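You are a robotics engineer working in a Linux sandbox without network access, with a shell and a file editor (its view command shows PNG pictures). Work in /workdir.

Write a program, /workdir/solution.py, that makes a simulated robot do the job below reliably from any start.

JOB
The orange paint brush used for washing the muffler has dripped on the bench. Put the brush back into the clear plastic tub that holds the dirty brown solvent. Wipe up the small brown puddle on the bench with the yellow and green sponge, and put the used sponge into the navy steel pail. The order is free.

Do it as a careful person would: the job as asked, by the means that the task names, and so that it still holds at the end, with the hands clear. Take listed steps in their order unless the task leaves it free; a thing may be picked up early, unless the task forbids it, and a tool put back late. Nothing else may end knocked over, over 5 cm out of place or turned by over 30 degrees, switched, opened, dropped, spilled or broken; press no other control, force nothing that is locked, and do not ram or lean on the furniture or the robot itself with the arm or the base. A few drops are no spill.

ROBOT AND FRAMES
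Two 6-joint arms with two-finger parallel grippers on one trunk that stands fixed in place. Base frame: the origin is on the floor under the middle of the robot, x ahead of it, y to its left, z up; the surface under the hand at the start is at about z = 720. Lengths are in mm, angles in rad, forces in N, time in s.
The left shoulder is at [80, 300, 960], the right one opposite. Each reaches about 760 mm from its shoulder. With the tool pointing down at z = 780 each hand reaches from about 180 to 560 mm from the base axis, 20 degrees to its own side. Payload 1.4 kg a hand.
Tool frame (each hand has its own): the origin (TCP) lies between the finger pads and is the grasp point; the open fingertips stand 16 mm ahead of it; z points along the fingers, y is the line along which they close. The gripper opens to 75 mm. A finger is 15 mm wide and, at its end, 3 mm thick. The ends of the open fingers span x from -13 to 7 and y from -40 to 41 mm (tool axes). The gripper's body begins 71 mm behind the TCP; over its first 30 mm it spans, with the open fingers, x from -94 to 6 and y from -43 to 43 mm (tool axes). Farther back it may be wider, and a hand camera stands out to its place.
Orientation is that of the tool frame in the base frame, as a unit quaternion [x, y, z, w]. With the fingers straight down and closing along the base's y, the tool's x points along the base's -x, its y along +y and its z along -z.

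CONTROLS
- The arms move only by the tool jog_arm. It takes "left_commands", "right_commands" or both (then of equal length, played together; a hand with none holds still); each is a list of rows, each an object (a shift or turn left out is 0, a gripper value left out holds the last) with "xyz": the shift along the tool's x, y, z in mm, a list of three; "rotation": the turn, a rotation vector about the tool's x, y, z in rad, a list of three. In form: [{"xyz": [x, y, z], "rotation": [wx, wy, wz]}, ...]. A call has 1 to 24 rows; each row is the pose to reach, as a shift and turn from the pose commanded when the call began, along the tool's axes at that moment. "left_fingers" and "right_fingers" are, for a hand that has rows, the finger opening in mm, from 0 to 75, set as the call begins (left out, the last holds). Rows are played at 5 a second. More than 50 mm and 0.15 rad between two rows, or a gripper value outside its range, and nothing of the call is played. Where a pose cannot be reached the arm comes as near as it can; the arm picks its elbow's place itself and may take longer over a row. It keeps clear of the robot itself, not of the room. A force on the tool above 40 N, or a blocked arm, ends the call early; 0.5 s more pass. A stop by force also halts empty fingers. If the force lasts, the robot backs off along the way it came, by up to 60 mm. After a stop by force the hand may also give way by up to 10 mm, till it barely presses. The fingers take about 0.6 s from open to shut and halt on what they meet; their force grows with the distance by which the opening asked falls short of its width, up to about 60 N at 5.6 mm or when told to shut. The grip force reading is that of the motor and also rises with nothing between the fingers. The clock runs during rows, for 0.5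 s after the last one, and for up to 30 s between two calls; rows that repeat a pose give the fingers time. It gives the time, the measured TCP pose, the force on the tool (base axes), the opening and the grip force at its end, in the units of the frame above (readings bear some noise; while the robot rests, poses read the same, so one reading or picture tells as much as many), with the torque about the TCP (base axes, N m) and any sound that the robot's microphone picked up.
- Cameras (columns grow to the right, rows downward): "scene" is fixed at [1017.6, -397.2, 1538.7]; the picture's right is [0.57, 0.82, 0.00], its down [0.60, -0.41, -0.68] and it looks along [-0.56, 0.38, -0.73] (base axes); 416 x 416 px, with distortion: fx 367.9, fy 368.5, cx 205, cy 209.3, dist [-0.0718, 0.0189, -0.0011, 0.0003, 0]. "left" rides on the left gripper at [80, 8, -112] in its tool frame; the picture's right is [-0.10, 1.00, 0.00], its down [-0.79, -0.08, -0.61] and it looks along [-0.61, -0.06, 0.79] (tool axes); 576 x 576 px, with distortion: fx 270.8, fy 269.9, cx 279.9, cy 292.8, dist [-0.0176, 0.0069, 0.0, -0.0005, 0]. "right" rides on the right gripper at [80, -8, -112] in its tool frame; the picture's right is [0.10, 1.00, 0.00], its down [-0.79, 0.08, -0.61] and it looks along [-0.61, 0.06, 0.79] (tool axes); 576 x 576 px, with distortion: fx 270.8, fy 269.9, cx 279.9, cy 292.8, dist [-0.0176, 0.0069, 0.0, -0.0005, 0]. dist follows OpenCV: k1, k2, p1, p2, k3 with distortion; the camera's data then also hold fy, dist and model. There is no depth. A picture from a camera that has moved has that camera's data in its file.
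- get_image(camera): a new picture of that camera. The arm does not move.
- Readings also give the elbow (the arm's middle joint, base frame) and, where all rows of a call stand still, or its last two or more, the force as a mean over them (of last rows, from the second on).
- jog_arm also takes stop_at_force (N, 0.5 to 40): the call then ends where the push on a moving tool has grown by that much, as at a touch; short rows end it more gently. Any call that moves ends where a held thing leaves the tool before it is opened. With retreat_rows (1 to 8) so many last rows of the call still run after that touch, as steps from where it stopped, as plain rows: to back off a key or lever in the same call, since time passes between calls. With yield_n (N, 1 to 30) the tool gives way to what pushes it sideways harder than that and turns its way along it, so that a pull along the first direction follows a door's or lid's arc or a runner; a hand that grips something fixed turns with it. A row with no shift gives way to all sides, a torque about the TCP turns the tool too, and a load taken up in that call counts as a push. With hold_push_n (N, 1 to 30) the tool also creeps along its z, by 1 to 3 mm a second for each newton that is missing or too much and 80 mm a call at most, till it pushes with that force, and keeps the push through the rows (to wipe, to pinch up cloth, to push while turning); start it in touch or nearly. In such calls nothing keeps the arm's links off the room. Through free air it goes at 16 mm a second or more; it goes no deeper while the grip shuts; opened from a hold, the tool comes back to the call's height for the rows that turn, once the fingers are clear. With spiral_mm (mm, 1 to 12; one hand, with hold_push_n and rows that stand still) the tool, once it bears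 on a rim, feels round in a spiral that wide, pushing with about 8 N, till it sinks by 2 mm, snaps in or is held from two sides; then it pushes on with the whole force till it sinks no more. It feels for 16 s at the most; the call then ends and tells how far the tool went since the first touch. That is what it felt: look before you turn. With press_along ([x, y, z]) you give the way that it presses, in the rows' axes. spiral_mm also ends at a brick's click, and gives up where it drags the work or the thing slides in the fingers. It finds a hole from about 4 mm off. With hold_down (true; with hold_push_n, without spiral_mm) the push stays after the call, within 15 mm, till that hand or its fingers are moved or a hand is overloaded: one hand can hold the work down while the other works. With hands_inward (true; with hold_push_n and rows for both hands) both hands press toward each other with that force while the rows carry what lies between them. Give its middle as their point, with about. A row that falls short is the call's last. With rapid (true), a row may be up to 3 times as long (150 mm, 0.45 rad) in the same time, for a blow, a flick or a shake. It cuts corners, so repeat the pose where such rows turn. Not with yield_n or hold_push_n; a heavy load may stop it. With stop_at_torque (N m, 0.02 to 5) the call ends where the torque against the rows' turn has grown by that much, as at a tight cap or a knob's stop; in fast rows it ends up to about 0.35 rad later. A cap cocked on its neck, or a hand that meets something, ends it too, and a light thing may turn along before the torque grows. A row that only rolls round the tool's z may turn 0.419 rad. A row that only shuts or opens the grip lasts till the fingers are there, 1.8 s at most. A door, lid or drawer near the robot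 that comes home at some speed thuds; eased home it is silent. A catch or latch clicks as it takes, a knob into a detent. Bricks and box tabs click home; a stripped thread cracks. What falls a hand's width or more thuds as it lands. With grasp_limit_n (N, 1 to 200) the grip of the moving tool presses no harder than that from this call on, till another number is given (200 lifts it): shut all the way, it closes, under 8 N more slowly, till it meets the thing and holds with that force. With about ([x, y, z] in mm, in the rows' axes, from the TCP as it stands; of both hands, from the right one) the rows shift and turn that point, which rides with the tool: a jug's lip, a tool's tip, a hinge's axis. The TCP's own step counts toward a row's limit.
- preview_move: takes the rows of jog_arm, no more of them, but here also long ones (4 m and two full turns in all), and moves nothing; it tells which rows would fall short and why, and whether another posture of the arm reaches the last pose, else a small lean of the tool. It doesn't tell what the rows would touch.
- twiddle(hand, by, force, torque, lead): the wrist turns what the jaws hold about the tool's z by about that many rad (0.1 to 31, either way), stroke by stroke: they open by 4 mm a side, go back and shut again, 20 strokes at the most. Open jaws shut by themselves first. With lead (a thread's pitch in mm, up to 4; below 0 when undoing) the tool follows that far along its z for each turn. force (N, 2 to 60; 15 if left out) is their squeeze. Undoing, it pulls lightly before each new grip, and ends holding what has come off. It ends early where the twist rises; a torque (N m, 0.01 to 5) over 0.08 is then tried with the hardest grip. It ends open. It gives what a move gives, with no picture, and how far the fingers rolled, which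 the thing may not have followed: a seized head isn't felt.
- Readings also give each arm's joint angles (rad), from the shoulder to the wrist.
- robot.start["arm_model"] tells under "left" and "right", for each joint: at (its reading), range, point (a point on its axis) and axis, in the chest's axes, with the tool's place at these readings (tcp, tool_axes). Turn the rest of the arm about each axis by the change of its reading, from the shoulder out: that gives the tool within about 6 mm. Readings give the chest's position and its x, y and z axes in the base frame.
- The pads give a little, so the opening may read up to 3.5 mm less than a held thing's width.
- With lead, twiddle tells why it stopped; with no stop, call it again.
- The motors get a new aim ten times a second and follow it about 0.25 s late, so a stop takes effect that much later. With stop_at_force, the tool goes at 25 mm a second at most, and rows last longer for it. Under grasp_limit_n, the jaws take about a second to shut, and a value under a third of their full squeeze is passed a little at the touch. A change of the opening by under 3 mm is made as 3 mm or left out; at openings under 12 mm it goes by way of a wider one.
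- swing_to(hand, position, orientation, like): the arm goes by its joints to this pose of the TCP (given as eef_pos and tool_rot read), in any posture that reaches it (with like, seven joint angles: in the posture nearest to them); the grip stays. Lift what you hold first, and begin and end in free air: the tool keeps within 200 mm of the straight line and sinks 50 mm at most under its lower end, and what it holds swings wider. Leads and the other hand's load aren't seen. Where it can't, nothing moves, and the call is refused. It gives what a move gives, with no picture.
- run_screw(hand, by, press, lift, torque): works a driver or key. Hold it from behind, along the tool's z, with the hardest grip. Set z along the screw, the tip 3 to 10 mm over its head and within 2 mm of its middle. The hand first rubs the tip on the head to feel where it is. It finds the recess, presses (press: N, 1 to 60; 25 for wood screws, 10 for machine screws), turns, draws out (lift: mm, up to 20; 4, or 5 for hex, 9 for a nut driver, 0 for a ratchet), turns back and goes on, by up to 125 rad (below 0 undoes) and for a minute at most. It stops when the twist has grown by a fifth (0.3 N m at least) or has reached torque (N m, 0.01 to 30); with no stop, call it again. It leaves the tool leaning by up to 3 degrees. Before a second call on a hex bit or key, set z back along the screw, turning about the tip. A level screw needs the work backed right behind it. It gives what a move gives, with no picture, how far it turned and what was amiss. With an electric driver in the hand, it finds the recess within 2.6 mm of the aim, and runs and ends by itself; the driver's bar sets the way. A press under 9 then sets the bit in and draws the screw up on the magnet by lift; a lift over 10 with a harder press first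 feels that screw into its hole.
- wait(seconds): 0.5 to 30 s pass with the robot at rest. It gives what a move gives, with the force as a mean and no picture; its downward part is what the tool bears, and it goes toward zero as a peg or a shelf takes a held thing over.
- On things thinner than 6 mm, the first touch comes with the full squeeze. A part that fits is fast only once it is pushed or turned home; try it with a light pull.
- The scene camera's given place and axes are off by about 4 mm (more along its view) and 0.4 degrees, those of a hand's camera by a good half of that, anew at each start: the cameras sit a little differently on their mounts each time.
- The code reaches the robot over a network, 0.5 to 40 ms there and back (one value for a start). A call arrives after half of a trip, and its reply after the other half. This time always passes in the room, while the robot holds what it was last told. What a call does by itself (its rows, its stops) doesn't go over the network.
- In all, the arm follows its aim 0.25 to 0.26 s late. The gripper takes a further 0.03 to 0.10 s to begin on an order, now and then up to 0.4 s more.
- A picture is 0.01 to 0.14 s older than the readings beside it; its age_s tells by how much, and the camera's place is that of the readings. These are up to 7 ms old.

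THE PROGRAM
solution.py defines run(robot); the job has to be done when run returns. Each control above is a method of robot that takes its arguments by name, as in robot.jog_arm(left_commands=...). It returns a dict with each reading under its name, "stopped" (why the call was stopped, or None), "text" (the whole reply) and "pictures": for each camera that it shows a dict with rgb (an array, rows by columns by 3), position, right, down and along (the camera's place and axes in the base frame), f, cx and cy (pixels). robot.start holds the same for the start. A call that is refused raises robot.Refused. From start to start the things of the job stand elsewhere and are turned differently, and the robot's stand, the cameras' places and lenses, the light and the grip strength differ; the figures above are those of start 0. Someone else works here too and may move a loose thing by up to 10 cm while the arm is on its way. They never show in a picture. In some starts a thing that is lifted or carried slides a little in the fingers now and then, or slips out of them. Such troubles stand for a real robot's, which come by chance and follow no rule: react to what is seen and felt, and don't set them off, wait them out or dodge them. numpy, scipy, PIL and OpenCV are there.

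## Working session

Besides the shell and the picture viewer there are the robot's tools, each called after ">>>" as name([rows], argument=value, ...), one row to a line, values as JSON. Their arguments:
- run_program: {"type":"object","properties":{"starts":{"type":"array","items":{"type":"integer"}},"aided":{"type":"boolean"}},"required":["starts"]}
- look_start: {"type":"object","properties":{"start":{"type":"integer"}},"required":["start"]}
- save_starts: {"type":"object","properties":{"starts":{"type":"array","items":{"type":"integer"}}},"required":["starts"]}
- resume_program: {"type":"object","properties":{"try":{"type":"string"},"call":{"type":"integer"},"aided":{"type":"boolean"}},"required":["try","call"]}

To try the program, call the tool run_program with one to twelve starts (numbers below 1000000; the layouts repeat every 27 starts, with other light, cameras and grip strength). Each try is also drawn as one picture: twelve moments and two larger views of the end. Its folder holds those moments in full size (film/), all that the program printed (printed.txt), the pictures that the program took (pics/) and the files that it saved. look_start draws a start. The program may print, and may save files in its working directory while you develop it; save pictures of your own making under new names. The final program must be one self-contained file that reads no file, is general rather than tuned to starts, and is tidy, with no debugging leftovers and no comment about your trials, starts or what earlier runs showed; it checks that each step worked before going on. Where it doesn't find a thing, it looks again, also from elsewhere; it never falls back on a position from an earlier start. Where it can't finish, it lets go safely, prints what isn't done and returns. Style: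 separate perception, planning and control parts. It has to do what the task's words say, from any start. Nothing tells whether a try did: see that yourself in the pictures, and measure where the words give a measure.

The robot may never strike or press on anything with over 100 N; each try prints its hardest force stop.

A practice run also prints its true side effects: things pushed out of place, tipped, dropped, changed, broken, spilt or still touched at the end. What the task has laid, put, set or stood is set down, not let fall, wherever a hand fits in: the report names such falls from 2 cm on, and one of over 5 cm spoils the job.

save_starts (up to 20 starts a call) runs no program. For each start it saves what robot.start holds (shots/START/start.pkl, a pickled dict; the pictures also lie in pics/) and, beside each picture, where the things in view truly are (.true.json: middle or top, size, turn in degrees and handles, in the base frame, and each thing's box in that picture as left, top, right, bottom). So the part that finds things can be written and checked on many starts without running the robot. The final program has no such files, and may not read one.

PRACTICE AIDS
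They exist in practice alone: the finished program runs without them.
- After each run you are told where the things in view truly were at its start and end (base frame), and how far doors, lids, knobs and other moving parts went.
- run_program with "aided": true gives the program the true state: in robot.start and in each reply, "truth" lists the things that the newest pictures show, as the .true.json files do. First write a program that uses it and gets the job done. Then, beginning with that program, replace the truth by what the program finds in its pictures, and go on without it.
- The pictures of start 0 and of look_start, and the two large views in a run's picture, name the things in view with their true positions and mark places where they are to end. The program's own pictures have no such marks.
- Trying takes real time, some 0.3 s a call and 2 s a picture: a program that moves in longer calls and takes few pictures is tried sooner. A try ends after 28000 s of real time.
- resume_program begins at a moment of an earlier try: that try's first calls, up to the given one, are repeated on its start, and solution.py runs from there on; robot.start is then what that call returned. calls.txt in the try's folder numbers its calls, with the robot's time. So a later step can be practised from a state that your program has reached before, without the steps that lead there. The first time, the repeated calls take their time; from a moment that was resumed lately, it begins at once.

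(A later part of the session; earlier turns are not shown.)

```bash
cd /workdir && cat src/c_things.py
```

```text
# ======================================================================================
# Perception: finding the things by their colours and outlines
# ======================================================================================

class Colours:
    """How much redder, bluer and lighter than the bench each pixel is, on a log scale."""

    def __init__(self, view):
        levels = np.log(blur(view.rgb, 0.7) + 6.0)
        middle = Sheet((370.0, 800.0, -350.0, 270.0), 8.0).points(BENCH)
        seen = view.sees(middle)
        bench = view.sample(levels, middle)[seen] if seen.sum() > 200 else levels[view.open > 0]
        plain = np.median(bench - bench[:, 1:2], axis=0)
        near_plain = np.abs(bench - bench[:, 1:2] - plain).sum(axis=1) < 0.15
        levels = levels - np.median(bench[near_plain] if near_plain.any() else bench, axis=0)
        self.red, self.blue = levels[..., 0] - levels[..., 1], levels[..., 2] - levels[..., 1]
        self.light = levels.mean(axis=2)


def filled(mask, gap):
    """The mask with narrow gaps and all holes closed."""
    mask = cv2.morphologyEx(mask.astype(np.uint8), cv2.MORPH_CLOSE, np.ones((gap, gap), np.uint8))
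    outlines = cv2.findContours(mask, cv2.RETR_EXTERNAL, cv2.CHAIN_APPROX_SIMPLE)[0]
    return cv2.drawContours(np.zeros_like(mask), [line for line in outlines if cv2.contourArea(line) > 12], -1, 1, -1)


def hull_outline(corners, eye, count=72):
    """Points along the outline that a convex body shows to an eye."""
    along = corners.mean(axis=0) - eye
    across = np.linalg.svd(along[None])[2][1:]
    flat = (corners - eye) @ across.T / np.maximum((corners - eye) @ along, 1.0)[:, None]
    order = cv2.convexHull((flat * 1e5).astype(np.float32), returnPoints=False).ravel()
    order = np.r_[order, order[0]]
    run = np.r_[0, np.cumsum(np.linalg.norm(np.diff(flat[order], axis=0), axis=1))]
    spots = np.linspace(0, run[-1], count, endpoint=False)
    return np.array([np.interp(spots, run, corners[order, axis]) for axis in range(3)]).T


def rounded_box(length, width, low, high, corner):
    x, y = length / 2, width / 2
    ring = [(sx * a, sy * b) for sx in (1, -1) for sy in (1, -1) for a, b in ((x, y - corner), (x - corner, y))]
    return np.array([(a, b, z) for a, b in ring for z in (low, high)])


class Model:
    """A thing's look. Its frame's origin rests at the height rest; turns are the ways that its patch may lie."""

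    name, size, corners, rest, turns = "", None, None, BENCH, (0.0, math.pi / 2)
    least_seen = 0.68

    def outline(self, eye):
        return hull_outline(self.corners, eye)

    @staticmethod
    def edged(mask, colours):
        """The mask on whose edge the outline is to lie."""
        return mask

    def support(self, view, frame, outline):
        """How well the model's colour fills its outline."""
        inner = np.vstack([outline * share + outline.mean(axis=0) * (1 - share) for share in (0.4, 0.8)])
        seen = view.sees(inner)
        filling = view.sample(painted(view, self)[0], inner[None])[0] > 0
        return min(1.0, 0.25 + (np.sum(filling & seen) + 0.5) / (np.sum(seen) + 1.0))


class Sponge(Model):
    name = "sponge"

    def __init__(self, order=(0, 1, 2)):
        self.size = SPONGE_SIZE[list(order)]
        self.rest = BENCH + self.size[2] / 2
        self.corners = rounded_box(*self.size[:2], -self.size[2] / 2, self.size[2] / 2, 2.0)

    @staticmethod
    def paint(colours):
        green = (colours.red < -0.13) & (colours.blue < -0.08)
        yellow = (colours.red < 0.3) & (colours.blue < -0.3) & (colours.light > -0.2)
        return filled(green | yellow, 3)


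class Tub(Model):
    """The clear tub shows by as much of the solvent as is seen through its opening."""

    name, size = "tub", TUB_SIZE
    SURFACE, MOUTH = np.array([74.0, 43.0]), np.array([81.0, 49.5])
    corners = rounded_box(*2 * SURFACE, SOLVENT_LEVEL - 1.0, SOLVENT_LEVEL, 2.0)

    @staticmethod
    def paint(colours):
        brown = blur(1.5 * colours.red - 2.0 * colours.blue - 0.6 * colours.light, 0.8) > 0.6
        return filled(brown & (colours.blue < -0.08) & (colours.red < 0.42) & (colours.red > -0.05)
                      & (colours.light < -0.1), 5)

    def outline(self, eye):
        parts = []
        levels = (self.SURFACE, SOLVENT_LEVEL), (self.MOUTH, TUB_SIZE[2] - 2.0)
        for (halves, height), (other, other_height) in (levels, levels[::-1]):
            ring = hull_outline(rounded_box(*2 * halves, height, height, 2.0), np.array([0.0, 0.0, 1000.0]))
            crossing = ring + (eye - ring) * (other_height - height) / max(eye[2] - height, 1.0)
            parts.append(ring[np.all(np.abs(crossing[:, :2]) < other, axis=1)])
        return np.vstack(parts)


class Pail(Model):
    """The navy pail is placed by its yellow rim."""

    name, size, turns = "pail", np.array([2 * PAIL_RADIUS, 2 * PAIL_RADIUS, PAIL_HEIGHT]), (0.0,)
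    least_seen = 0.33
    RING = np.array([(math.cos(angle), math.sin(angle), 0.0) for angle in np.arange(60) * math.pi / 30])
    corners = np.vstack([RING * PAIL_RADIUS, RING * PAIL_RADIUS + UP * PAIL_HEIGHT])

    @staticmethod
    def paint(colours):
        red, blue = blur(colours.red, 1.0), blur(colours.blue, 1.0)
        navy = (blue > 0.15) & (np.abs(red) < 0.2) & (colours.light < -0.3) | (colours.light < -1.25) & (blue > 0.03)
        return filled(cv2.morphologyEx(navy.astype(np.uint8), cv2.MORPH_OPEN, np.ones((3, 3), np.uint8)), 11)

    @staticmethod
    def edged(mask, colours):
        rim = (colours.blue < -0.1) & (colours.red > -0.02) & (colours.red < 0.35) & (colours.light > -0.5)
        return rim.astype(np.uint8) & cv2.dilate(mask, np.ones((25, 25), np.uint8))

    def outline(self, eye):
        middle = self.RING * (PAIL_RADIUS + 0.6) + UP * (PAIL_HEIGHT - 1.3)
        across = np.cross(np.cross(UP, self.RING), middle - eye)
        across *= RIM_BEAD / np.linalg.norm(across, axis=1)[:, None]
        return np.vstack([middle + across, middle - across])


class Brush(Model):
    """The brush shows by its orange handle. Its x axis points to the bristles."""

    name, size, rest, turns = "brush", BRUSH_SIZE, BENCH + BRUSH_SIZE[2] / 2, (0.0, math.pi)
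    STATIONS = np.linspace(-92.0, 18.0, 28)
    HALF_WIDTHS = np.interp(STATIONS, (-94, -86, -72, -58, -40, -20, -5, 2, 10, 18),
                            (2.5, 7.5, 11.0, 11.5, 10.0, 7.3, 7.0, 9.0, 13.5, 14.5))
    corners = box_corners((-94, -11, -4), (20, 11, 4))

    @staticmethod
    def paint(colours):
        return filled((colours.red > 0.3) & (colours.blue < -0.12) & (colours.light > 0.0), 3)

    def outline(self, eye):
        normal = np.array([-eye[2], eye[1]])
        halves = np.c_[self.HALF_WIDTHS, np.minimum(self.HALF_WIDTHS, 5.5)]
        edge = halves ** 2 * normal / np.linalg.norm(halves * normal, axis=1)[:, None]
        ends = [(x, share * width, 0.0) for x, width in ((-94.0, 1.5), (20.5, 8.0)) for share in np.linspace(-1, 1, 6)]
        return np.vstack([np.c_[self.STATIONS, edge], np.c_[self.STATIONS, -edge], ends])

    def support(self, view, frame, outline):
        """The pale ferrule and bristles must lie at the handle's broad end."""
        head = apply(frame, [(x, y, 3.0) for x in range(28, 70, 6) for y in (-6, 0, 6)])
        seen = view.sees(head)
        pale = view.sample(view.colours.light, head[None])[0] > 0.15
        return super().support(view, frame, outline) * (0.6 + 0.4 * (np.sum(pale & seen) + 0.7) / (np.sum(seen) + 1.0))


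MODELS = {"pail": [Pail()], "tub": [Tub()], "brush": [Brush()],
          "sponge": [Sponge(), Sponge((0, 2, 1)), Sponge((1, 2, 0))]}
STAINED = 0.07
ON_BENCH = np.array([60.0, 60.0, 0.01, 1e-4, 1e-4, 1.0])
ANYHOW = np.array([60.0, 60.0, 30.0, 0.05, 0.3, 1.0])
IN_HAND = np.array([12.0, 3.0, 3.0, 0.03, 0.25, 0.06])


class Sighting:
    """Where a thing was seen: agree is the share of its visible outline that fits, seen the share in view."""

    def __init__(self, model, frame, agree=1.0, seen=1.0, error=3.0):
        self.model, self.frame, self.agree, self.seen, self.error = model, frame, agree, seen, error

    @property
    def place(self):
        return self.frame[:3, 3]

    @property
    def size(self):
        return self.model.size

    @property
    def merit(self):
        return self.agree * self.seen ** 0.3

    @property
    def sound(self):
        return self.agree > 0.76 and self.seen > self.model.least_seen and self.error < 9.0

    @property
    def on_bench(self):
        return abs(self.place[2] - self.model.rest) < 8.0

    @property
    def corners(self):
        """The corners of the whole thing."""
        if self.model.name == "pail":
            return apply(self.frame, Pail.corners)
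        lift = UP * self.size[2] / 2 if self.model.name == "tub" else 0.0
        return apply(self.frame, box_corners(-self.size / 2, self.size / 2) + lift)

    def turn_to(self, other):
        """The least rotation vector that brings the thing's length in line with the other sighting."""
        here, there = self.frame[:3, 0], other.frame[:3, 0]
        if self.model.name == "pail":
            return np.zeros(3)
        if self.model.name != "brush" and here @ there < 0:
            there = -there
        axis = np.cross(here, there)
        return axis * math.atan2(np.linalg.norm(axis), here @ there) / (np.linalg.norm(axis) + 1e-12)

    def apart(self, other):
        """The greatest distance by which the two sightings differ."""
        return float(np.linalg.norm(self.place - other.place) + np.linalg.norm(self.turn_to(other)) * self.size[0] / 2)

    def motion_to(self, other):
        """The motion that takes the thing from this sighting to the other."""
        return twist(np.r_[other.place, self.turn_to(other)]) @ pose(-self.place)


def colours_of(view):
    if view.colours is None:
        view.colours = Colours(view)
    return view.colours


def painted(view, model):
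    """The model's colour mask in a view, and each pixel's signed distance from the mask's edge."""
    if model.name not in view.masks:
        mask = model.paint(colours_of(view))
        edged = model.edged(mask, view.colours)
        outside, inside = (cv2.distanceTransform(part, cv2.DIST_L2, 5) for part in (1 - edged, edged))
        view.masks[model.name] = mask, blur(np.minimum(np.where(edged, 1.0 - inside, outside), 200.0), 0.6)
    return view.masks[model.name]


def behind_pail(eye, points, pail):
    """Whether the pail's wall stands between the eye and the points."""
    if pail is None:
        return np.zeros(len(points), bool)
    rise = np.clip((BENCH + PAIL_HEIGHT - points[:, 2:]) / np.maximum(eye[2] - points[:, 2:], 1.0), 0, 1)
    start, way = points[:, :2] - pail.place[:2], (eye - points)[:, :2] * rise
    share = np.clip(-np.sum(start * way, axis=1) / (np.sum(way * way, axis=1) + 1e-6), 0, 1)
    nearest = np.linalg.norm(start + way * share[:, None], axis=1)
    within = np.maximum(np.linalg.norm(start, axis=1), np.linalg.norm(start + way, axis=1)) < PAIL_RADIUS - 8.0
    return (nearest < PAIL_RADIUS + 5.0) & ~within


def fit_outline(model, views, start, spread, pail=None):
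    """Moves the model from start, as far as spread allows, till its outline lies on its colour's edge."""
    frame = start
    nudges = np.diag([1.0, 1.0, 1.0, 0.01, 0.01, 0.01])
    for tolerance in (25.0, 20.0, 15.0, 10.0, 7.0, 5.0, 3.5, 2.5, 2.0, 2.0):
        normal, gradient = np.diag(spread ** -2.0), difference(start, frame) * spread ** -2.0
        frames = [frame] + [frame @ twist(nudge) for nudge in nudges]
        fits, shares = [], []
        for view in views:
            local = model.outline(apply(inverse(frame), view.position))
            if len(local) < 20:
                continue
            points = np.array([apply(each, local) for each in frames])
            seen = view.sees(points[0]) & ~behind_pail(view.position, points[0], pail)
            if seen.sum() < 8:
                continue
            pixel = np.linalg.norm(points[0, seen] - view.position, axis=1) / view.focal
            gaps = view.sample(painted(view, model)[1], points[:, seen]) * pixel
            slopes = (gaps[1:] - gaps[0]).T / nudges.diagonal()
            weight = 1 / ((1.5 + 2.5 * pixel) ** 2 * (1 + (gaps[0] / (tolerance + 0.5 * pixel)) ** 2) ** 2)
            normal = normal + slopes.T @ (slopes * weight[:, None])
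            gradient = gradient + slopes.T @ (gaps[0] * weight)
            allowed = 1.5 + 1.2 * pixel + 0.012 * model.size[1]
            fits.append(np.mean(1 / (1 + (gaps[0] / allowed) ** 4)) * model.support(view, frame, points[0]))
            shares.append(seen.mean())
        if not fits:
            return None
        step = -np.linalg.solve(normal, gradient)
        frame = frame @ twist(step / max(1.0, np.linalg.norm(step[:3]) / 25.0, np.linalg.norm(step[3:]) / 0.35))
        if tolerance == 5.0 and max(fits) < 0.25:
            return None
    error = math.sqrt(np.trace(np.linalg.inv(normal)[:3, :3])) + 0.8 * min(
        float(view.footprint(frame[:3, 3])) for view in views)
    return Sighting(model, frame, float(np.average(fits, weights=shares)), max(shares), error)


def guesses(model, view, lift=0.0):
    """First poses for the model: one for each patch of its colour and each way that it may be turned."""
    count, labels, facts, _ = cv2.connectedComponentsWithStats(painted(view, model)[0] * view.open)
    middle = model.corners.mean(axis=0)
    patches = []
    for label in np.argsort(-facts[1:, cv2.CC_STAT_AREA])[:10] + 1:
        pixels = np.argwhere(labels == label)[:, ::-1]
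        points = view.land(view.rays(pixels[::len(pixels) // 300 + 1]), model.rest + middle[2] + lift)[:, :2]
        centre = np.median(points, axis=0)
        if not (WORK_AREA[0] - 50 < centre[0] < WORK_AREA[1] and WORK_AREA[2] - 50 < centre[1] < WORK_AREA[3]):
            continue
        centre = points[np.linalg.norm(points - centre, axis=1) < 250.0].mean(axis=0)
        expected = view.project(model.corners - middle + np.r_[centre, model.rest + middle[2] + lift])
        share = len(pixels) / (cv2.contourArea(cv2.convexHull(expected.astype(np.float32))) + 1.0)
        if 0.2 < share < 3.0:
            _, sides, angle = cv2.minAreaRect(points.astype(np.float32))
            patches.append((centre, math.radians(angle) + (math.pi / 2 if sides[0] < sides[1] else 0.0)))
    return [flat_pose(*centre, yaw + extra, model.rest + lift) @ pose((-middle[0], 0, 0))
            for centre, yaw in patches[:3] for extra in model.turns]


def best_sighting(sightings):
    return max((each for each in sightings if each is not None and each.sound), key=lambda each: each.merit, default=None)


def find_on_bench(name, view, last=None, pail=None):
    """The thing as it rests on the bench in this view, or None."""
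    found = None
    for model in MODELS[name]:
        starts = guesses(model, view)
        if last is not None:
            starts.append(flat_pose(*last.place[:2], yaw_of(last.frame), model.rest))
        best = best_sighting(fit_outline(model, [view], start, ON_BENCH, pail) for start in starts)
        if best is not None and (found is None or best.agree > found.agree + 0.1):
            found = best
        if found is not None and found.agree > 0.85:
            break
    return found


def find_near(view, expected, spread, pail=None):
    """The thing close to where it is expected, even if much of it is hidden, or None."""
    found = fit_outline(expected.model, [view], expected.frame, spread, pail)
    if found is not None and found.agree > 0.7 and found.seen > 0.2 and found.error < 9.0:
        return found if np.linalg.norm(found.place - expected.place) < 20.0 else None
    return None


def find_anyhow(name, views, starts=()):
    """The thing in any place and slant, from several views at once, or None."""
    model = MODELS[name][0]
    starts = list(starts) + [start for view in views[:2] for lift in (0.0, 45.0) for start in guesses(model, view, lift)]
    return best_sighting(fit_outline(model, views, start, ANYHOW) for start in starts)


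def brush_in_tub(brush, tub):
    """Whether the brush's middle lies within the tub and one of its ends reaches far down into it."""
    handle, middle, bristles = apply(inverse(tub.frame) @ brush.frame, [(-75.0, 0, 0), (0, 0, 0), (75.0, 0, 0)])
    low = min(handle, bristles, key=lambda end: end[2])
    return bool(np.all(np.abs([middle[:2], low[:2]]) < TUB_SIZE[:2] / 2) and low[2] < 40.0)


def sponge_in_pail(view, pail):
    """Whether the sponge's colours show on the pail's floor."""
    sheet = Sheet.around(pail.place, PAIL_RADIUS, 3.0)
    points = sheet.points(BENCH + SPONGE_SIZE[2])
    within = np.linalg.norm(points[..., :2] - pail.place[:2], axis=-1) < PAIL_RADIUS - 10.0
    mouth = points + (view.position - points) * (BENCH + PAIL_HEIGHT - points[..., 2:]) / (view.position[2] - points[..., 2:])
    within &= (np.linalg.norm(mouth[..., :2] - pail.place[:2], axis=-1) < PAIL_RADIUS - 10.0) & view.sees(points)
    return np.sum(within & (view.sample(painted(view, MODELS["sponge"][0])[0], points) > 0)) * sheet.cell ** 2 > 800.0


def brown_stain(views, sheet, things):
    """How much browner than the bench each cell of the sheet is in most views, and in how many it shows."""
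    points, layers = sheet.points(BENCH), []
    for view in views:
        covered = np.zeros_like(view.open)
        for thing in things:
            cv2.fillConvexPoly(covered, cv2.convexHull(view.project(thing.corners).astype(np.int32)), 255)
        colours = colours_of(view)
        usable = (view.sees(points) & (view.footprint(points) < 4.5) & (view.sample(colours.light, points) < 0.45)
                  & (view.sample(cv2.dilate(covered, np.ones((7, 7), np.uint8)), points) == 0))
        brown = -view.sample(colours.blue, points) * (np.abs(view.sample(colours.red, points) - 0.03) < 0.14)
        layers.append(np.where(usable, masked_blur(brown, usable, 2.0 / sheet.cell), np.nan))
    layers = np.sort(layers, axis=0)
    counts = np.sum(~np.isnan(layers), axis=0)
    middle = [np.take_along_axis(layers, np.maximum(index, 0)[None], axis=0)[0] for index in ((counts - 1) // 2, counts // 2)]
    return np.nan_to_num(np.mean(middle, axis=0)), counts


def find_puddle(views, things, bench):
    """Points all over the largest brown patch on the bench, or None."""
    sheet = Sheet(cell=2.0)
    brown, counts = brown_stain(views, sheet, things)
    on_bench = bench.margin(sheet.points(BENCH).reshape(-1, 3)).reshape(brown.shape) > -5.0
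    mask = cv2.morphologyEx(((brown > STAINED) & (counts >= 2) & on_bench).astype(np.uint8),
                            cv2.MORPH_OPEN, np.ones((4, 4), np.uint8))
    count, labels = cv2.connectedComponents(filled(mask, 5))
    patches = [sheet.to_bench(np.argwhere(labels == label)[:, ::-1]) for label in range(1, count)]
    patches = [patch for patch in patches if len(patch) * sheet.cell ** 2 > 1200.0 and np.ptp(patch, axis=0).max() < 220.0]
    return max(patches, key=len, default=None)


def puddle_remains(views, things, puddle):
    """Points all over what is left of the puddle, or None if too little of its place is in view."""
    sheet = Sheet.around(puddle.mean(axis=0), 120.0, 2.0)
    brown, counts = brown_stain(views, sheet, things)
    place = np.zeros(brown.shape, np.uint8)
    place[tuple(np.clip(np.round(sheet.to_cells(puddle)).astype(int), 0, len(brown) - 1).T[::-1])] = 1
    if np.mean(counts[place > 0] > 0) < 0.8:
        return None
    stained = (brown > STAINED) & (counts > 0) & (cv2.dilate(place, np.ones((21, 21), np.uint8)) > 0)
    stained = cv2.morphologyEx(stained.astype(np.uint8), cv2.MORPH_OPEN, np.ones((4, 4), np.uint8))
    return sheet.to_bench(np.argwhere(stained)[:, ::-1])


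class BenchOutline:
    """The part of the bench top that the pictures prove: the hull of the marks that lie in its plane."""

    def __init__(self, calibration):
        marks = [np.array([[420.0, 0.0], [440.0, 20.0], [440.0, -20.0]])]
        for a, b, rays_a, rays_b in calibration.pairs:
            first, second = calibration.views[a], calibration.views[b]
            here, there = first.land(rays_a, BENCH)[:, :2], second.land(rays_b, BENCH)[:, :2]
            if np.linalg.norm(first.position - second.position) > 60.0:
                marks.append(here[np.linalg.norm(here - there, axis=1) < 2.5])
        self.sides = ConvexHull(np.vstack(marks)).equations

    def margin(self, points):
        """How far points lie inside the outline."""
        return -np.max(points[:, :2] @ self.sides[:, :2].T + self.sides[:, 2], axis=1)
```

```bash
cd /workdir && cat src/d_shapes.py
```

```text
# ======================================================================================
# Planning: the shapes of the hand and of the things, and routes clear of them
# ======================================================================================

SAG = 10.0


def box_balls(low, high, spacing=15.0):
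    """Points all over a box, as balls (x, y, z, radius) without radius."""
    counts = np.ceil((np.array(high) - low) / spacing).astype(int) + 1
    points = np.array(list(itertools.product(*map(np.linspace, low, high, counts))))
    return np.c_[points, np.zeros(len(points))]


def rod_balls(start, end, radius, count):
    shares = np.linspace(0, 1, count)[:, None]
    return np.append(start, radius) * (1 - shares) + np.append(end, radius) * shares


def moved(frame, balls):
    return np.column_stack([apply(frame, balls[:, :3]), balls[:, 3]])


@functools.lru_cache(maxsize=None)
def finger_balls(opening):
    edges = []
    for side in (1, -1):
        corners = finger_corners(side, opening)
        tips, roots = (np.vstack([end, (end[:2] + end[2:]) / 2]) for end in (corners[:4], corners[4:]))
        edges += [rod_balls(tip, root, 0.0, 9) for tip, root in zip(tips, roots)]
    return np.vstack(edges)


@functools.lru_cache(maxsize=None)
def palm_balls(hand):
    """The gripper's body with its camera on a stalk."""
    return np.vstack([box_balls((-94, -46, -101), (6, 46, -66), 20.0),
                      rod_balls((-44, 0, -100), (-44, 0, -190), 31.0, 6),
                      rod_balls((-10, 0, -114), (70, 8 * SIDE[hand], -114), 7.0, 10),
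                      [(82, 8 * SIDE[hand], -114, 17.0)]])


class HandShape:
    """A hand's fingers, its body and what it holds, as balls in the tool's axes."""

    def __init__(self, hand, opening, held=None):
        self.hand, self.fingers, self.body = hand, finger_balls(round(opening)), palm_balls(hand)
        self.load = np.zeros((0, 4))
        if held is not None:
            self.load = moved(held.frame, box_balls(-held.size / 2, held.size / 2, 20.0))

    def limbs(self, joints):
        """The balls of the hand's body and of the arm, in the base frame."""
        places, tool = arm_chain(self.hand, joints)
        return np.vstack([moved(tool, self.body), rod_balls(places[1], places[2], 40.0, 8),
                          rod_balls(places[2], places[3], 38.0, 3), np.append(places[4], 42.0)])

    def tips(self, tool):
        return moved(tool, np.vstack([self.fingers, self.load]))

    def whole(self, joints):
        return np.vstack([self.limbs(joints), self.tips(tool_pose(self.hand, joints))])

    def room(self, tool, obstacles, spare=7.0):
        """The clearance at a pose, where fingers and load may touch the bench; negative if it is out of reach."""
        joints = reach(self.hand, tool, spare=spare)
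        if joints is None:
            return -math.inf
        return min(clearance(self.limbs(joints), obstacles + [Floor()]) - 4.0, clearance(self.tips(tool), obstacles))


def rectangle_distance(offsets, halves):
    """The signed distance of points from a box about the origin, in any number of dimensions."""
    beyond = np.abs(offsets) - halves
    return np.linalg.norm(np.maximum(beyond, 0), axis=1) + np.minimum(beyond.max(axis=1), 0)


class Obstacle:
    """Something with a signed distance; berth is the clearance that routes like to keep from it."""

    berth = 25.0


class Floor(Obstacle):
    """The bench top."""

    berth = 40.0

    @staticmethod
    def distance(points):
        return points[:, 2] - BENCH


class Block(Obstacle):
    def __init__(self, middle, size):
        self.into, self.halves = inverse(middle), np.array(size) / 2

    def distance(self, points):
        return rectangle_distance(apply(self.into, points), self.halves)


class Drum(Obstacle):
    """The pail taken as solid, or with hollow, its wall alone."""

    berth = 35.0

    def __init__(self, frame, hollow=False):
        self.middle = frame[:2, 3]
        self.radius, self.half = (PAIL_RADIUS - 1.0, RIM_BEAD) if hollow else (0.0, PAIL_RADIUS + 2.0)

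    def beside(self, points):
        return np.abs(np.linalg.norm(points[:, :2] - self.middle, axis=1) - self.radius) - self.half

    def distance(self, points):
        beside, above = self.beside(points), points[:, 2] - BENCH - PAIL_HEIGHT
        return np.hypot(np.maximum(beside, 0), np.maximum(above, 0)) + np.minimum(np.maximum(beside, above), 0)

    def headroom(self, balls, margin):
        """How far balls can sink straight down before one comes within the margin of the rim."""
        depth = (balls[:, 3] + margin) ** 2 - np.maximum(self.beside(balls), 0) ** 2
        over = depth > 0
        return float(np.min(balls[over, 2] - BENCH - PAIL_HEIGHT - np.sqrt(depth[over]), initial=math.inf))


class Basin(Obstacle):
    """The tub's sloping wall."""

    def __init__(self, frame):
        self.into = inverse(frame)

    def distance(self, points):
        local = apply(self.into, points)
        inset = 3.0 + 6.0 * np.clip(1 - local[:, 2] / TUB_SIZE[2], 0, 1)
        across = rectangle_distance(local[:, :2], TUB_SIZE[:2] / 2) + inset
        return rectangle_distance(np.column_stack([across, local[:, 2]]), (3.0, TUB_SIZE[2]))


class Cluster(Obstacle):
    """Balls, such as those of the other arm."""

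    def __init__(self, balls):
        self.balls = balls[balls[:, 3] > 10.0] + (0, 0, 0, 25.0)

    def distance(self, points):
        return (np.linalg.norm(points[:, None] - self.balls[:, :3], axis=2) - self.balls[:, 3]).min(axis=1)


CHEST = Block(pose((0.0, 0.0, 870.0)), (220.0, 800.0, 100.0))


def clearances(balls, obstacles):
    return np.array([np.min(thing.distance(balls[:, :3]) - balls[:, 3], initial=math.inf) for thing in obstacles])


def clearance(balls, obstacles):
    return float(np.min(clearances(balls, obstacles), initial=math.inf))


def joint_steps(start, goal, step=0.05):
    return np.linspace(start, goal, int(np.max(np.abs(goal - start) / (1, 1, 1, 1.5, 1.5, 3)) / step) + 2)


def plan_route(shape, start, goal, obstacles):
    """Joint waypoints from start to goal that keep the arm clear, or None."""
    def room(joints):
        return clearances(shape.whole(joints) - (0.0, 0.0, SAG, 0.0), obstacles)

    def free(chain, needed):
        steps = [joints for a, b in zip(chain, chain[1:]) for joints in joint_steps(a, b)[1:]]
        return all(np.all(room(joints) >= needed) for joints in steps[::-1])

    def raised(joints, lift, fold):
        return np.clip(joints + (0, -lift, fold, 0, 0, 0), JOINT_LOW + 0.1, JOINT_HIGH - 0.1)

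    ends = np.minimum(room(start), room(goal))
    for share in (1.0, 0.5):
        needed = np.minimum(share * np.array([thing.berth for thing in obstacles]), ends - 4.0)
        if free([start, goal], needed):
            return [goal]
        for lift, fold in itertools.product((0.1, 0.2, 0.32, 0.45, 0.65, 0.9), (0.0, 0.25, -0.25, 0.5)):
            first, middle, last = (raised(joints, lift, fold) for joints in (start, (start + goal) / 2, goal))
            for stops in ([middle], [first], [last], [first, last]):
                if free([start] + stops + [goal], needed):
                    return stops + [goal]
    return None


def split_route(shape, start, route, pail):
    """The route in stages: short ones where the hand draws near to the pail below its rim."""
    chain = [start] + route
    stages, gone, last = [[]], 0.0, shape.whole(start)
    for joints in (joints for a, b in zip(chain, chain[1:]) for joints in joint_steps(a, b, 0.03)[1:]):
        balls = shape.whole(joints)
        gone += float(np.linalg.norm(balls - last, axis=1).max())
        last = balls
        low = balls[balls[:, 2] - balls[:, 3] < BENCH + PAIL_HEIGHT + 10.0]
        if pail is not None and gone > 60.0 and np.any(Drum(pail.frame).beside(low) - low[:, 3] < 100.0):
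            stages.append([])
            gone = 0.0
        stages[-1].append(joints)
    return [stage for stage in stages if stage]
```

```bash
cd /workdir && cat src/e_tasks.py
```

```text
# ======================================================================================
# Planning: grasps, places to lay things, wiping strokes and moves of the pail
# ======================================================================================

PAD = np.array([-3.0, 0.0, FINGERTIP])
STRAIGHT_DOWN = 32.0
BRUSH_NECK = -11.0
OPENING = {"brush": 50.0, "sponge": FULL_OPENING}
TUB_OPENING, HOOK_OPENING, DRAG_OPENING = 42.0, 30.0, 24.0
GENTLE_FALL, MOST_FALL = 18.0, 42.0


class Scene:
    """What is known of the bench. Things that are away are held or put away; lost ones must be found anew."""

    def __init__(self):
        self.things, self.puddle, self.bench = {}, None, None
        self.away, self.lost = set(), set(MODELS)

    def imagine(self, model, frame):
        """The scene as it would be with one thing elsewhere."""
        other = copy.copy(self)
        other.things = {**self.things, model.name: Sighting(model, frame)}
        return other

    def obstacles(self, without=None, hollow=None):
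        shapes = [CHEST]
        for name, thing in self.things.items():
            if name == without:
                continue
            if name == "pail":
                shapes.append(Drum(thing.frame, hollow == name))
            elif name == "tub":
                shapes.append(Basin(thing.frame) if hollow == name else
                              Block(shifted(thing.frame, UP * TUB_SIZE[2] / 2), TUB_SIZE + (4.0, 4.0, 0.0)))
            else:
                shapes.append(Block(thing.frame, thing.size))
        return shapes


def first(candidates):
    return next(iter(candidates), None)


def cost_of(move):
    return math.inf if move is None else move.cost


def heading(yaw):
    return np.array([math.cos(yaw), math.sin(yaw), 0.0])


def leaning_out(hand, point, lean, roll=0.0):
    """Tool axes that lean away from the hand's shoulder."""
    return turn("z", bearing(hand, point)) @ turn("y", -lean) @ downward(roll)


def tips_at(point, axes):
    """The tool pose with the middle of the fingertips at a point."""
    return pose(np.asarray(point, float) - axes @ PAD, axes)


def held_as(thing, tool):
    """The thing in the tool's axes, once the fingers have centred it."""
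    frame = inverse(tool) @ thing.frame
    across = np.array([0.0, math.copysign(1.0, frame[1, 1]), 0.0])
    along = frame[:3, 0] * (1, 0, 1) / math.hypot(frame[0, 0], frame[2, 0])
    return Sighting(thing.model, pose(frame[:3, 3] * (1, 0, 1), np.column_stack([along, across, np.cross(along, across)])))


def parking_pose(hand):
    return pose((320.0, 340.0 * SIDE[hand], 925.0), downward(0.0, 0.15))


def survey_poses(hand):
    side = SIDE[hand]
    for x, y, z, yaw, lean in ((400, 190, 930, -1.0, 0.1), (440, 60, 950, 0.5, 0.25), (380, 60, 930, -0.3, 0.1),
                               (330, 330, 930, 0.4, 0.3), (500, 260, 940, 0.0, 0.6), (300, 90, 920, -1.2, 0.0)):
        place = (x, y * side, z)
        tool = pose(place, downward(yaw * side, lean))
        if reach(hand, tool) is None:
            tool = pose(place, leaning_out(hand, place, max(lean, 0.25), yaw * side - bearing(hand, place)))
        yield tool


def overlook(shape, point, scene, roll=0.0, distance=270.0):
    """A pose from which the hand's camera has a free view of a point."""
    for lean, extra in itertools.product(np.radians(range(0, 61, 10)), (0.0, 40.0, 80.0)):
        axes = leaning_out(shape.hand, point, lean, roll)
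        sight = axes @ (-0.24, 0.0, 0.97)
        tool = pose(point - sight * (distance + extra) - axes @ (80.0, 0.0, -112.0), axes)
        if shape.room(tool, scene.obstacles() + [Floor()]) > 30.0:
            return tool
    return None


def hover(shape, tool, height, obstacles):
    """A pose that high over another, drawn back toward the shoulder as far as reach and room require."""
    back = -heading(bearing(shape.hand, tool[:3, 3]))
    poses = (shifted(tool, UP * height * share + back * way) for share in (1.0, 0.7) for way in (0, 15, 30, 50, 75))
    return first(above for above in poses if shape.room(above, obstacles, spare=4.0) > 8.0)


def can_set_down(shape, tool, obstacles, margin, height=STRAIGHT_DOWN):
    """Whether the hand can come straight down to a pose."""
    return all(shape.room(shifted(tool, UP * rise), obstacles, spare) > margin
               for rise, spare in ((0.0, 7.0), (height, 3.0), (height / 2, 3.0)))


class Move:
    """A hand's pose at work, reached straight down from rise above it, and the path that it follows from there."""

    def __init__(self, hand, tool, opening, rise=STRAIGHT_DOWN, path=(), cost=0.0, held=None):
        self.hand, self.tool, self.opening, self.rise = hand, tool, opening, rise
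        self.path, self.cost, self.held = list(path), cost, held

    def carried(self, motion):
        """The same move on a thing that has made this motion."""
        other = copy.copy(self)
        other.tool, other.path = motion @ self.tool, [motion @ tool for tool in self.path]
        return other


def grasps(hand, thing, scene, offsets, depth, leans, flips=(0.0, math.pi)):
    """Feasible grasps, the easiest first. offsets maps places along the thing, seen from the camera, to costs."""
    options = sorted((abs(lean - leans[0]) / 10 + abs(side) / 3 + cost, flip, offset, lean, side)
                     for flip in flips for offset, cost in offsets(flip).items()
                     for lean in leans for side in (0, -6, 6, -12, 12))
    opening = OPENING[thing.model.name]
    shape = HandShape(hand, opening)
    obstacles = scene.obstacles(thing.model.name, hollow="tub" if thing.model.name == "brush" else None)
    for cost, flip, offset, lean, side in options:
        point = (offset, 0.0, thing.size[2] / 2 - depth + abs(side) * 0.3)
        tool = thing.frame @ tips_at(point, downward(flip, math.radians(lean), math.radians(side)))
        if can_set_down(shape, tool, obstacles, 6.0):
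            yield Move(hand, tool, opening, cost=cost, held=held_as(thing, tool))


def brush_grasps(hand, brush, scene, flips=(0.0, math.pi)):
    return grasps(hand, brush, scene, lambda flip: {BRUSH_NECK - 3.0 * math.cos(flip): 0.0, 35.0: 3.0, -45.0: 5.0},
                  BRUSH_SIZE[2] - 1.0, [0, *range(-20, 0, 5), *range(5, 55, 5)], flips)


def wiping_grasps(hand, sponge, scene):
    end = sponge.size[0] / 2 - 21.0
    return grasps(hand, sponge, scene, lambda flip: {0.0: 0.0, -end / 2: 1.2, end / 2: 1.2, -end: 3.0, end: 3.0},
                  21.0, [0, *range(-20, 0, 5), *range(5, 50, 5)])


def pail_grasps(hand, sponge, scene):
    """Shallow grasps that leave the sponge under the gripper's body, so that it reaches far into the pail."""
    end = sponge.size[0] / 2 - 22.0

    def offsets(flip):
        return {-end * math.cos(flip): 0.0, -end * math.cos(flip) / 2: 0.7, 0.0: 2.0}

    return grasps(hand, sponge, scene, offsets, 17.0, [0, -10, -5, 5, 10, 15, 20, 25, 30])


def plan_tub(hand, held, scene):
    """The move that leans the brush in the tub, bristles in the solvent and handle on the rim."""
    shape, tub, rise = HandShape(hand, TUB_OPENING), scene.things["tub"], TUB_SIZE[2] + 20.0
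    obstacles = scene.obstacles("brush", hollow="tub")
    for askew, roll in itertools.product(np.radians([0, -10, 10, -18, 18]), (0, -10, 10, -20, 20)):
        tip = np.array([64.0 - 12.0 * abs(askew), 62.0 * math.tan(askew), 4.0 + abs(roll) * 0.2])
        slope = math.atan2(TUB_SIZE[2] - tip[2], (tip[0] + TUB_SIZE[0] / 2 - 4.0) / math.cos(askew))
        axes = turn("z", askew) @ turn("y", slope) @ turn("x", math.radians(roll))
        brush = pose(tip - axes @ (BRUSH_SIZE * (0.5, 0.0, -0.5)), axes)
        tools = [tub.frame @ pose(axes=turn("z", end)) @ brush @ inverse(held.frame) for end in (0.0, math.pi)]
        for tool in sorted(tools, key=lambda tool: abs(solve_joints(hand, tool)[0][5])):
            if can_set_down(shape, tool, obstacles, 6.0, rise):
                return Move(hand, tool, TUB_OPENING, rise)
    return None


def brush_for_tub(hand, brush, scene):
    """A grasp from which the brush can go into the tub; its handle then lies before the hand's camera."""
    options = itertools.islice(brush_grasps(hand, brush, scene, flips=(0.0,)), 12)
    return first(grasp for grasp in options if grasp.cost <= 4.0 and plan_tub(hand, grasp.held, scene) is not None)


def brush_grasp(hand, scene):
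    """A grasp by which that hand can put the brush into the tub, or else the easiest of either hand."""
    brush = scene.things["brush"]
    return brush_for_tub(hand, brush, scene) or min((first(brush_grasps(each, brush, scene)) for each in HANDS), key=cost_of)


def resting_places(model, scene, others=()):
    """Free places between the hands, the handiest first."""
    outline = box_balls(-model.size / 2, model.size / 2, 30.0)
    outline = outline[outline[:, 2] < -1.0]
    obstacles = scene.obstacles(model.name) + list(others)
    puddle = np.zeros((0, 2)) if scene.puddle is None else scene.puddle[::7]
    places = []
    for x, y, yaw in itertools.product(range(300, 541, 20), range(-120, 121, 30), range(0, 360, 15)):
        frame = flat_pose(x, y, math.radians(yaw), model.rest)
        balls = moved(frame, outline)
        edge, room = scene.bench.margin(balls).min(), clearance(balls, obstacles)
        if edge < 8.0 or room < 15.0:
            continue
        wet = np.min(rectangle_distance((puddle - (x, y)) @ frame[:2, :2], model.size[:2] / 2), initial=99.0)
        far = max(np.linalg.norm(arm_base(hand)[:2] - (x, y)) for hand in HANDS)
        places.append((max(far, 450.0) + 2 * max(45.0 - edge, 0) + max(70.0 - room, 0) + 400.0 * (wet < 6.0)
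                       + max(25.0 - wet, 0), frame))
    return [frame for _, frame in sorted(places, key=lambda place: place[0])]


def plan_resting(hand, held, scene, serves, others=()):
    """The tool pose that lays a held thing where serves(frame) holds, or None."""
    shape = HandShape(hand, OPENING[held.model.name], held)
    obstacles = scene.obstacles(held.model.name)
    within_reach = (frame for frame in resting_places(held.model, scene, others)
                    if can_set_down(shape, frame @ inverse(held.frame), obstacles, 12.0))
    frame = first(frame for frame in itertools.islice(within_reach, 150) if serves(frame))
    return None if frame is None else frame @ inverse(held.frame)


def drag_move(hand, sponge, way, obstacles):
    """Both fingertips on the sponge's top, so far back that friction on the bench does not tip it over."""
    shape, along = HandShape(hand, DRAG_OPENING), way / np.linalg.norm(way)
    top = sponge.place + UP * sponge.size[2] / 2

    def inside(points):
        return -rectangle_distance(apply(inverse(sponge.frame), points)[:, :2], sponge.size[:2] / 2).max()

    def pressing(point, turned, lean):
        axes = downward(bearing(hand, top) + math.radians(turned), math.radians(lean))
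        return pose(point - axes @ (-11.0, 0.0, FINGERTIP), axes)

    def free(tool):
        return can_set_down(shape, shifted(tool, -UP * 6.0), obstacles, 6.0)

    for lean, back, turned in itertools.product(range(10, 70, 5), (20.0, 14.0, 26.0), (0, 10, -10, 20, -20)):
        start = pressing(top - along * back, turned, lean)
        tips = apply(start, [(-11.0, side * (DRAG_OPENING / 2 + 2.0), FINGERTIP) for side in (1, -1)])
        if inside(tips) < 6.0 or inside([top + along * (1.3 * sponge.size[2] - back)]) < 4.0 or not free(start):
            continue
        for last_lean in (*range(10, lean, 5), lean):
            end = pressing(top - along * back + way, turned, last_lean)
            if all(free(between(start, end, share)) for share in (1.0, 0.7, 0.35)):
                return Move(hand, start, DRAG_OPENING, path=[end])
    return None


def plan_drag(sponge, scene):
    """The move that draws the sponge to where it is easier to grasp."""
    outline = box_balls(-sponge.size / 2, sponge.size / 2, 20.0)
    obstacles = scene.obstacles("sponge")
    snug = min(14.0, clearance(moved(sponge.frame, outline), obstacles) - 2.0)
    options = []
    for hand, swerve, length in itertools.product(HANDS, np.radians(range(-60, 61, 15)), (50.0, 65.0, 85.0, 110.0)):
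        way = -length * heading(bearing(hand, sponge.place) + swerve)
        path = [moved(shifted(sponge.frame, way * share), outline) for share in (0.3, 0.65, 1.0)]
        if min(clearance(balls, obstacles) for balls in path) < snug or scene.bench.margin(path[-1]).min() < 15.0:
            continue
        after = scene.imagine(sponge.model, shifted(sponge.frame, way))
        ease = min(9.0, *(cost_of(first(wiping_grasps(each, after.things["sponge"], after))) for each in HANDS))
        far = np.linalg.norm((sponge.place + way - arm_base(hand))[:2])
        options.append((ease + abs(swerve) + far / 100 + length / 100, hand, way))
    moves = (drag_move(hand, sponge, way, obstacles) for _, hand, way in sorted(options, key=lambda option: option[0]))
    return first(filter(None, moves))


def plan_wiping(hand, held, scene, puddle):
    """Strokes that lead the sponge over as much of the puddle as there is room for, and the points they cover."""
    shape, obstacles = HandShape(hand, 45.0, held), scene.obstacles("sponge")
    middle = puddle.mean(axis=0)
    best = (0.0, [], np.zeros(len(puddle), bool))
    for yaw in np.radians(range(0, 360, 20)):
        local = (puddle - middle) @ turn("z", yaw)[:2, :2]
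        low, high = local.min(axis=0), local.max(axis=0)
        inset = min(22.0, (high[0] - low[0]) / 2)
        lanes = np.linspace(low[0] + inset, high[0] - inset, int((high[0] - low[0] - 2 * inset) / 30.0) + 2)
        strokes, covered, least = [], np.zeros(len(local), bool), 40.0
        for lane in lanes:
            spots = np.arange(min(low[1], -35.0) + 4.0, max(high[1], 35.0) + 4.0, 8.0)
            tools = [flat_pose(*middle, yaw, held.model.rest) @ pose((lane, spot, 0.0)) @ inverse(held.frame) for spot in spots]
            rooms = np.array([shape.room(tool, obstacles, spare=10.0) for tool in tools])
            runs = [list(run) for free, run in itertools.groupby(range(len(spots)), lambda index: rooms[index] > 12.0) if free]
            run = max(runs, key=len, default=[])
            if len(run) >= 5 and all(reach(hand, shifted(tools[index], UP * STRAIGHT_DOWN)) is not None for index in (run[0], run[-1])):
                strokes.append((tools[run[0]], tools[run[-1]]))
                least = min(least, rooms[run].min())
                covered |= ((np.abs(local[:, 0] - lane) < held.size[0] / 2 - 8.0)
                            & (local[:, 1] > spots[run[0]] - 14.0) & (local[:, 1] < spots[run[-1]] + 14.0))
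        if strokes:
            merit = covered.mean() + 0.02 * len(strokes) / len(lanes) + least / 1000 - 0.01 * abs(solve_joints(hand, strokes[0][0])[0][5])
            best = max(best, (merit, strokes, covered), key=lambda item: item[0])
    return best[1:]


def sponge_for_wiping(sponge, scene, puddle):
    """The grasp of either hand that best joins ease with a free run over the puddle, or None."""
    options = sorted((grasp for hand in HANDS for grasp in itertools.islice(wiping_grasps(hand, sponge, scene), 3)),
                     key=lambda grasp: grasp.cost)
    best = (math.inf, None)
    for grasp in options:
        if grasp.cost < best[0] - 0.5:
            missed = 1.0 - plan_wiping(grasp.hand, grasp.held, scene, puddle)[1].mean()
            best = min(best, (grasp.cost + min(20.0 * missed, 2.5), grasp), key=lambda item: item[0])
    return best[1]


def plan_lowering(hand, held, scene):
    """The move down into the pail; its cost is how far the sponge is then from lying on the pail's floor."""
    pail = scene.things["pail"]
    wall, shape = Drum(pail.frame, hollow=True), HandShape(hand, FULL_OPENING, held)
    obstacles = scene.obstacles("sponge", hollow="pail")
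    options = []
    for roll, lean, tip, back in itertools.product(range(-100, 101, 20), range(-5, 26, 5), (0, -8), range(20, 51, 5)):
        axes = leaning_out(hand, pail.place, math.radians(lean), math.radians(roll)) @ turn("y", -math.radians(tip))
        tool = pose(pail.place + UP * 400.0 - axes @ (-back, 0.0, -60.0), axes)
        load = moved(tool, shape.load)
        if np.linalg.norm(load[:, :2] - pail.place[:2], axis=1).max() > PAIL_RADIUS - 11.0:
            continue
        sink = min(wall.headroom(moved(tool, np.vstack([shape.fingers, shape.body])), 6.0), load[:, 2].min() - BENCH - PAIL_FLOOR)
        bottom = shifted(tool, -UP * sink)
        fall = (bottom @ held.frame)[2, 3] - held.model.rest - PAIL_FLOOR
        if fall < MOST_FALL and reach(hand, bottom) is not None:
            options.append((fall + abs(roll) / 60 + abs(tip) / 4, fall, bottom))
    axis = np.cross(heading(bearing(hand, pail.place)), UP)
    for _, fall, bottom in sorted(options, key=lambda option: option[0])[:60]:
        rise = BENCH + PAIL_HEIGHT + 22.0 - shape.tips(bottom)[:, 2].min()
        pivot = apply(bottom, (-20.0, 0.0, -10.0))
        for extra in (0.0, 0.12, 0.24, 0.36, 0.5):
            way = [pose(pivot + UP * rise * share) @ twist(np.r_[0, 0, 0, axis * extra * max(share - 0.3, 0) / 0.7])
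                   @ shifted(bottom, -pivot) for share in np.linspace(1, 0, 9)]
            if all(reach(hand, tool, spare=5.0) is not None for tool in way) and all(
                    clearance(shape.whole(solve_joints(hand, tool)[0]), obstacles) > 4.5 for tool in way):
                return Move(hand, way[0], FULL_OPENING, 0.0, way[1:], fall)
    return None


def sponge_for_pail(hand, sponge, scene, most_fall):
    """A grasp from which the sponge can be lowered that near to the pail's floor."""
    options = itertools.islice(pail_grasps(hand, sponge, scene), 4)
    return first(grasp for grasp in options if cost_of(plan_lowering(hand, grasp.held, scene)) <= most_fall)


def plan_pail_move(hand, scene, goal):
    """The move that pushes the pail to a place farther out, or draws it by its rim to a nearer one."""
    pail = scene.things["pail"]
    way = (goal - pail.place) * LEVEL
    pushing = way @ heading(bearing(hand, pail.place)) > 0
    facing = way / np.linalg.norm(way) * (1 if pushing else -1)
    opening, slack = (FULL_OPENING, 16.0) if pushing else (HOOK_OPENING, 10.0)
    shape = HandShape(hand, opening)
    wall, obstacles = Drum(pail.frame, hollow=True), scene.obstacles("pail")
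    leans = range(50, 76, 5) if pushing else range(25, 81, 5)
    for height, lean in itertools.product((75.0, 100.0) if pushing else (PAIL_HEIGHT - 28.0, PAIL_HEIGHT - 16.0), leans):
        axes = downward(math.atan2(facing[1], facing[0]), math.radians(lean))
        tool = tips_at(pail.place + UP * height - facing * (PAIL_RADIUS + 25.0 if pushing else 0.0), axes)
        nudge = way / np.linalg.norm(way)
        touch = first(shifted(tool, nudge * gone) for gone in range(100)
                      if clearance(moved(shifted(tool, nudge * gone), shape.fingers), [wall]) < 0.5)
        start, end = shifted(touch, -nudge * slack), shifted(touch, way + nudge * RIM_OVERHANG * pushing)
        rise = STRAIGHT_DOWN if pushing else PAIL_HEIGHT - height + 20.0
        if (can_set_down(shape, start, obstacles + [wall], 2.0, rise)
                and all(can_set_down(shape, between(start, end, share), obstacles, 10.0, rise) for share in (0.5, 1.0))):
            return Move(hand, start, opening, rise, [end])
    return None


def pail_places(hand, scene):
    """Places nearer to the hand's shoulder to which the pail can be drawn."""
    pail, base = scene.things["pail"], arm_base(hand)
    obstacles = scene.obstacles("pail")
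    ring = np.column_stack([Pail.RING * PAIL_RADIUS + UP * 15.0, np.zeros(len(Pail.RING))])
    snug = min(20.0, clearance(moved(pail.frame, ring), obstacles) - 2.0)
    for swerve, distance in itertools.product((0, -5, -10, -16, 5), (490.0, 470.0, 510.0, 450.0)):
        place = base + distance * heading(bearing(hand, pail.place) + SIDE[hand] * -math.radians(swerve))
        place[2] = BENCH
        path = [moved(pose(pail.place + (place - pail.place) * share), ring) for share in (0.25, 0.5, 0.75, 1.0)]
        if (np.linalg.norm(place - pail.place) > 15.0 and scene.bench.margin(path[-1]).min() > 15.0
                and min(clearance(balls, obstacles) for balls in path) > snug
                and plan_pail_move(hand, scene, place) is not None):
            yield place
```

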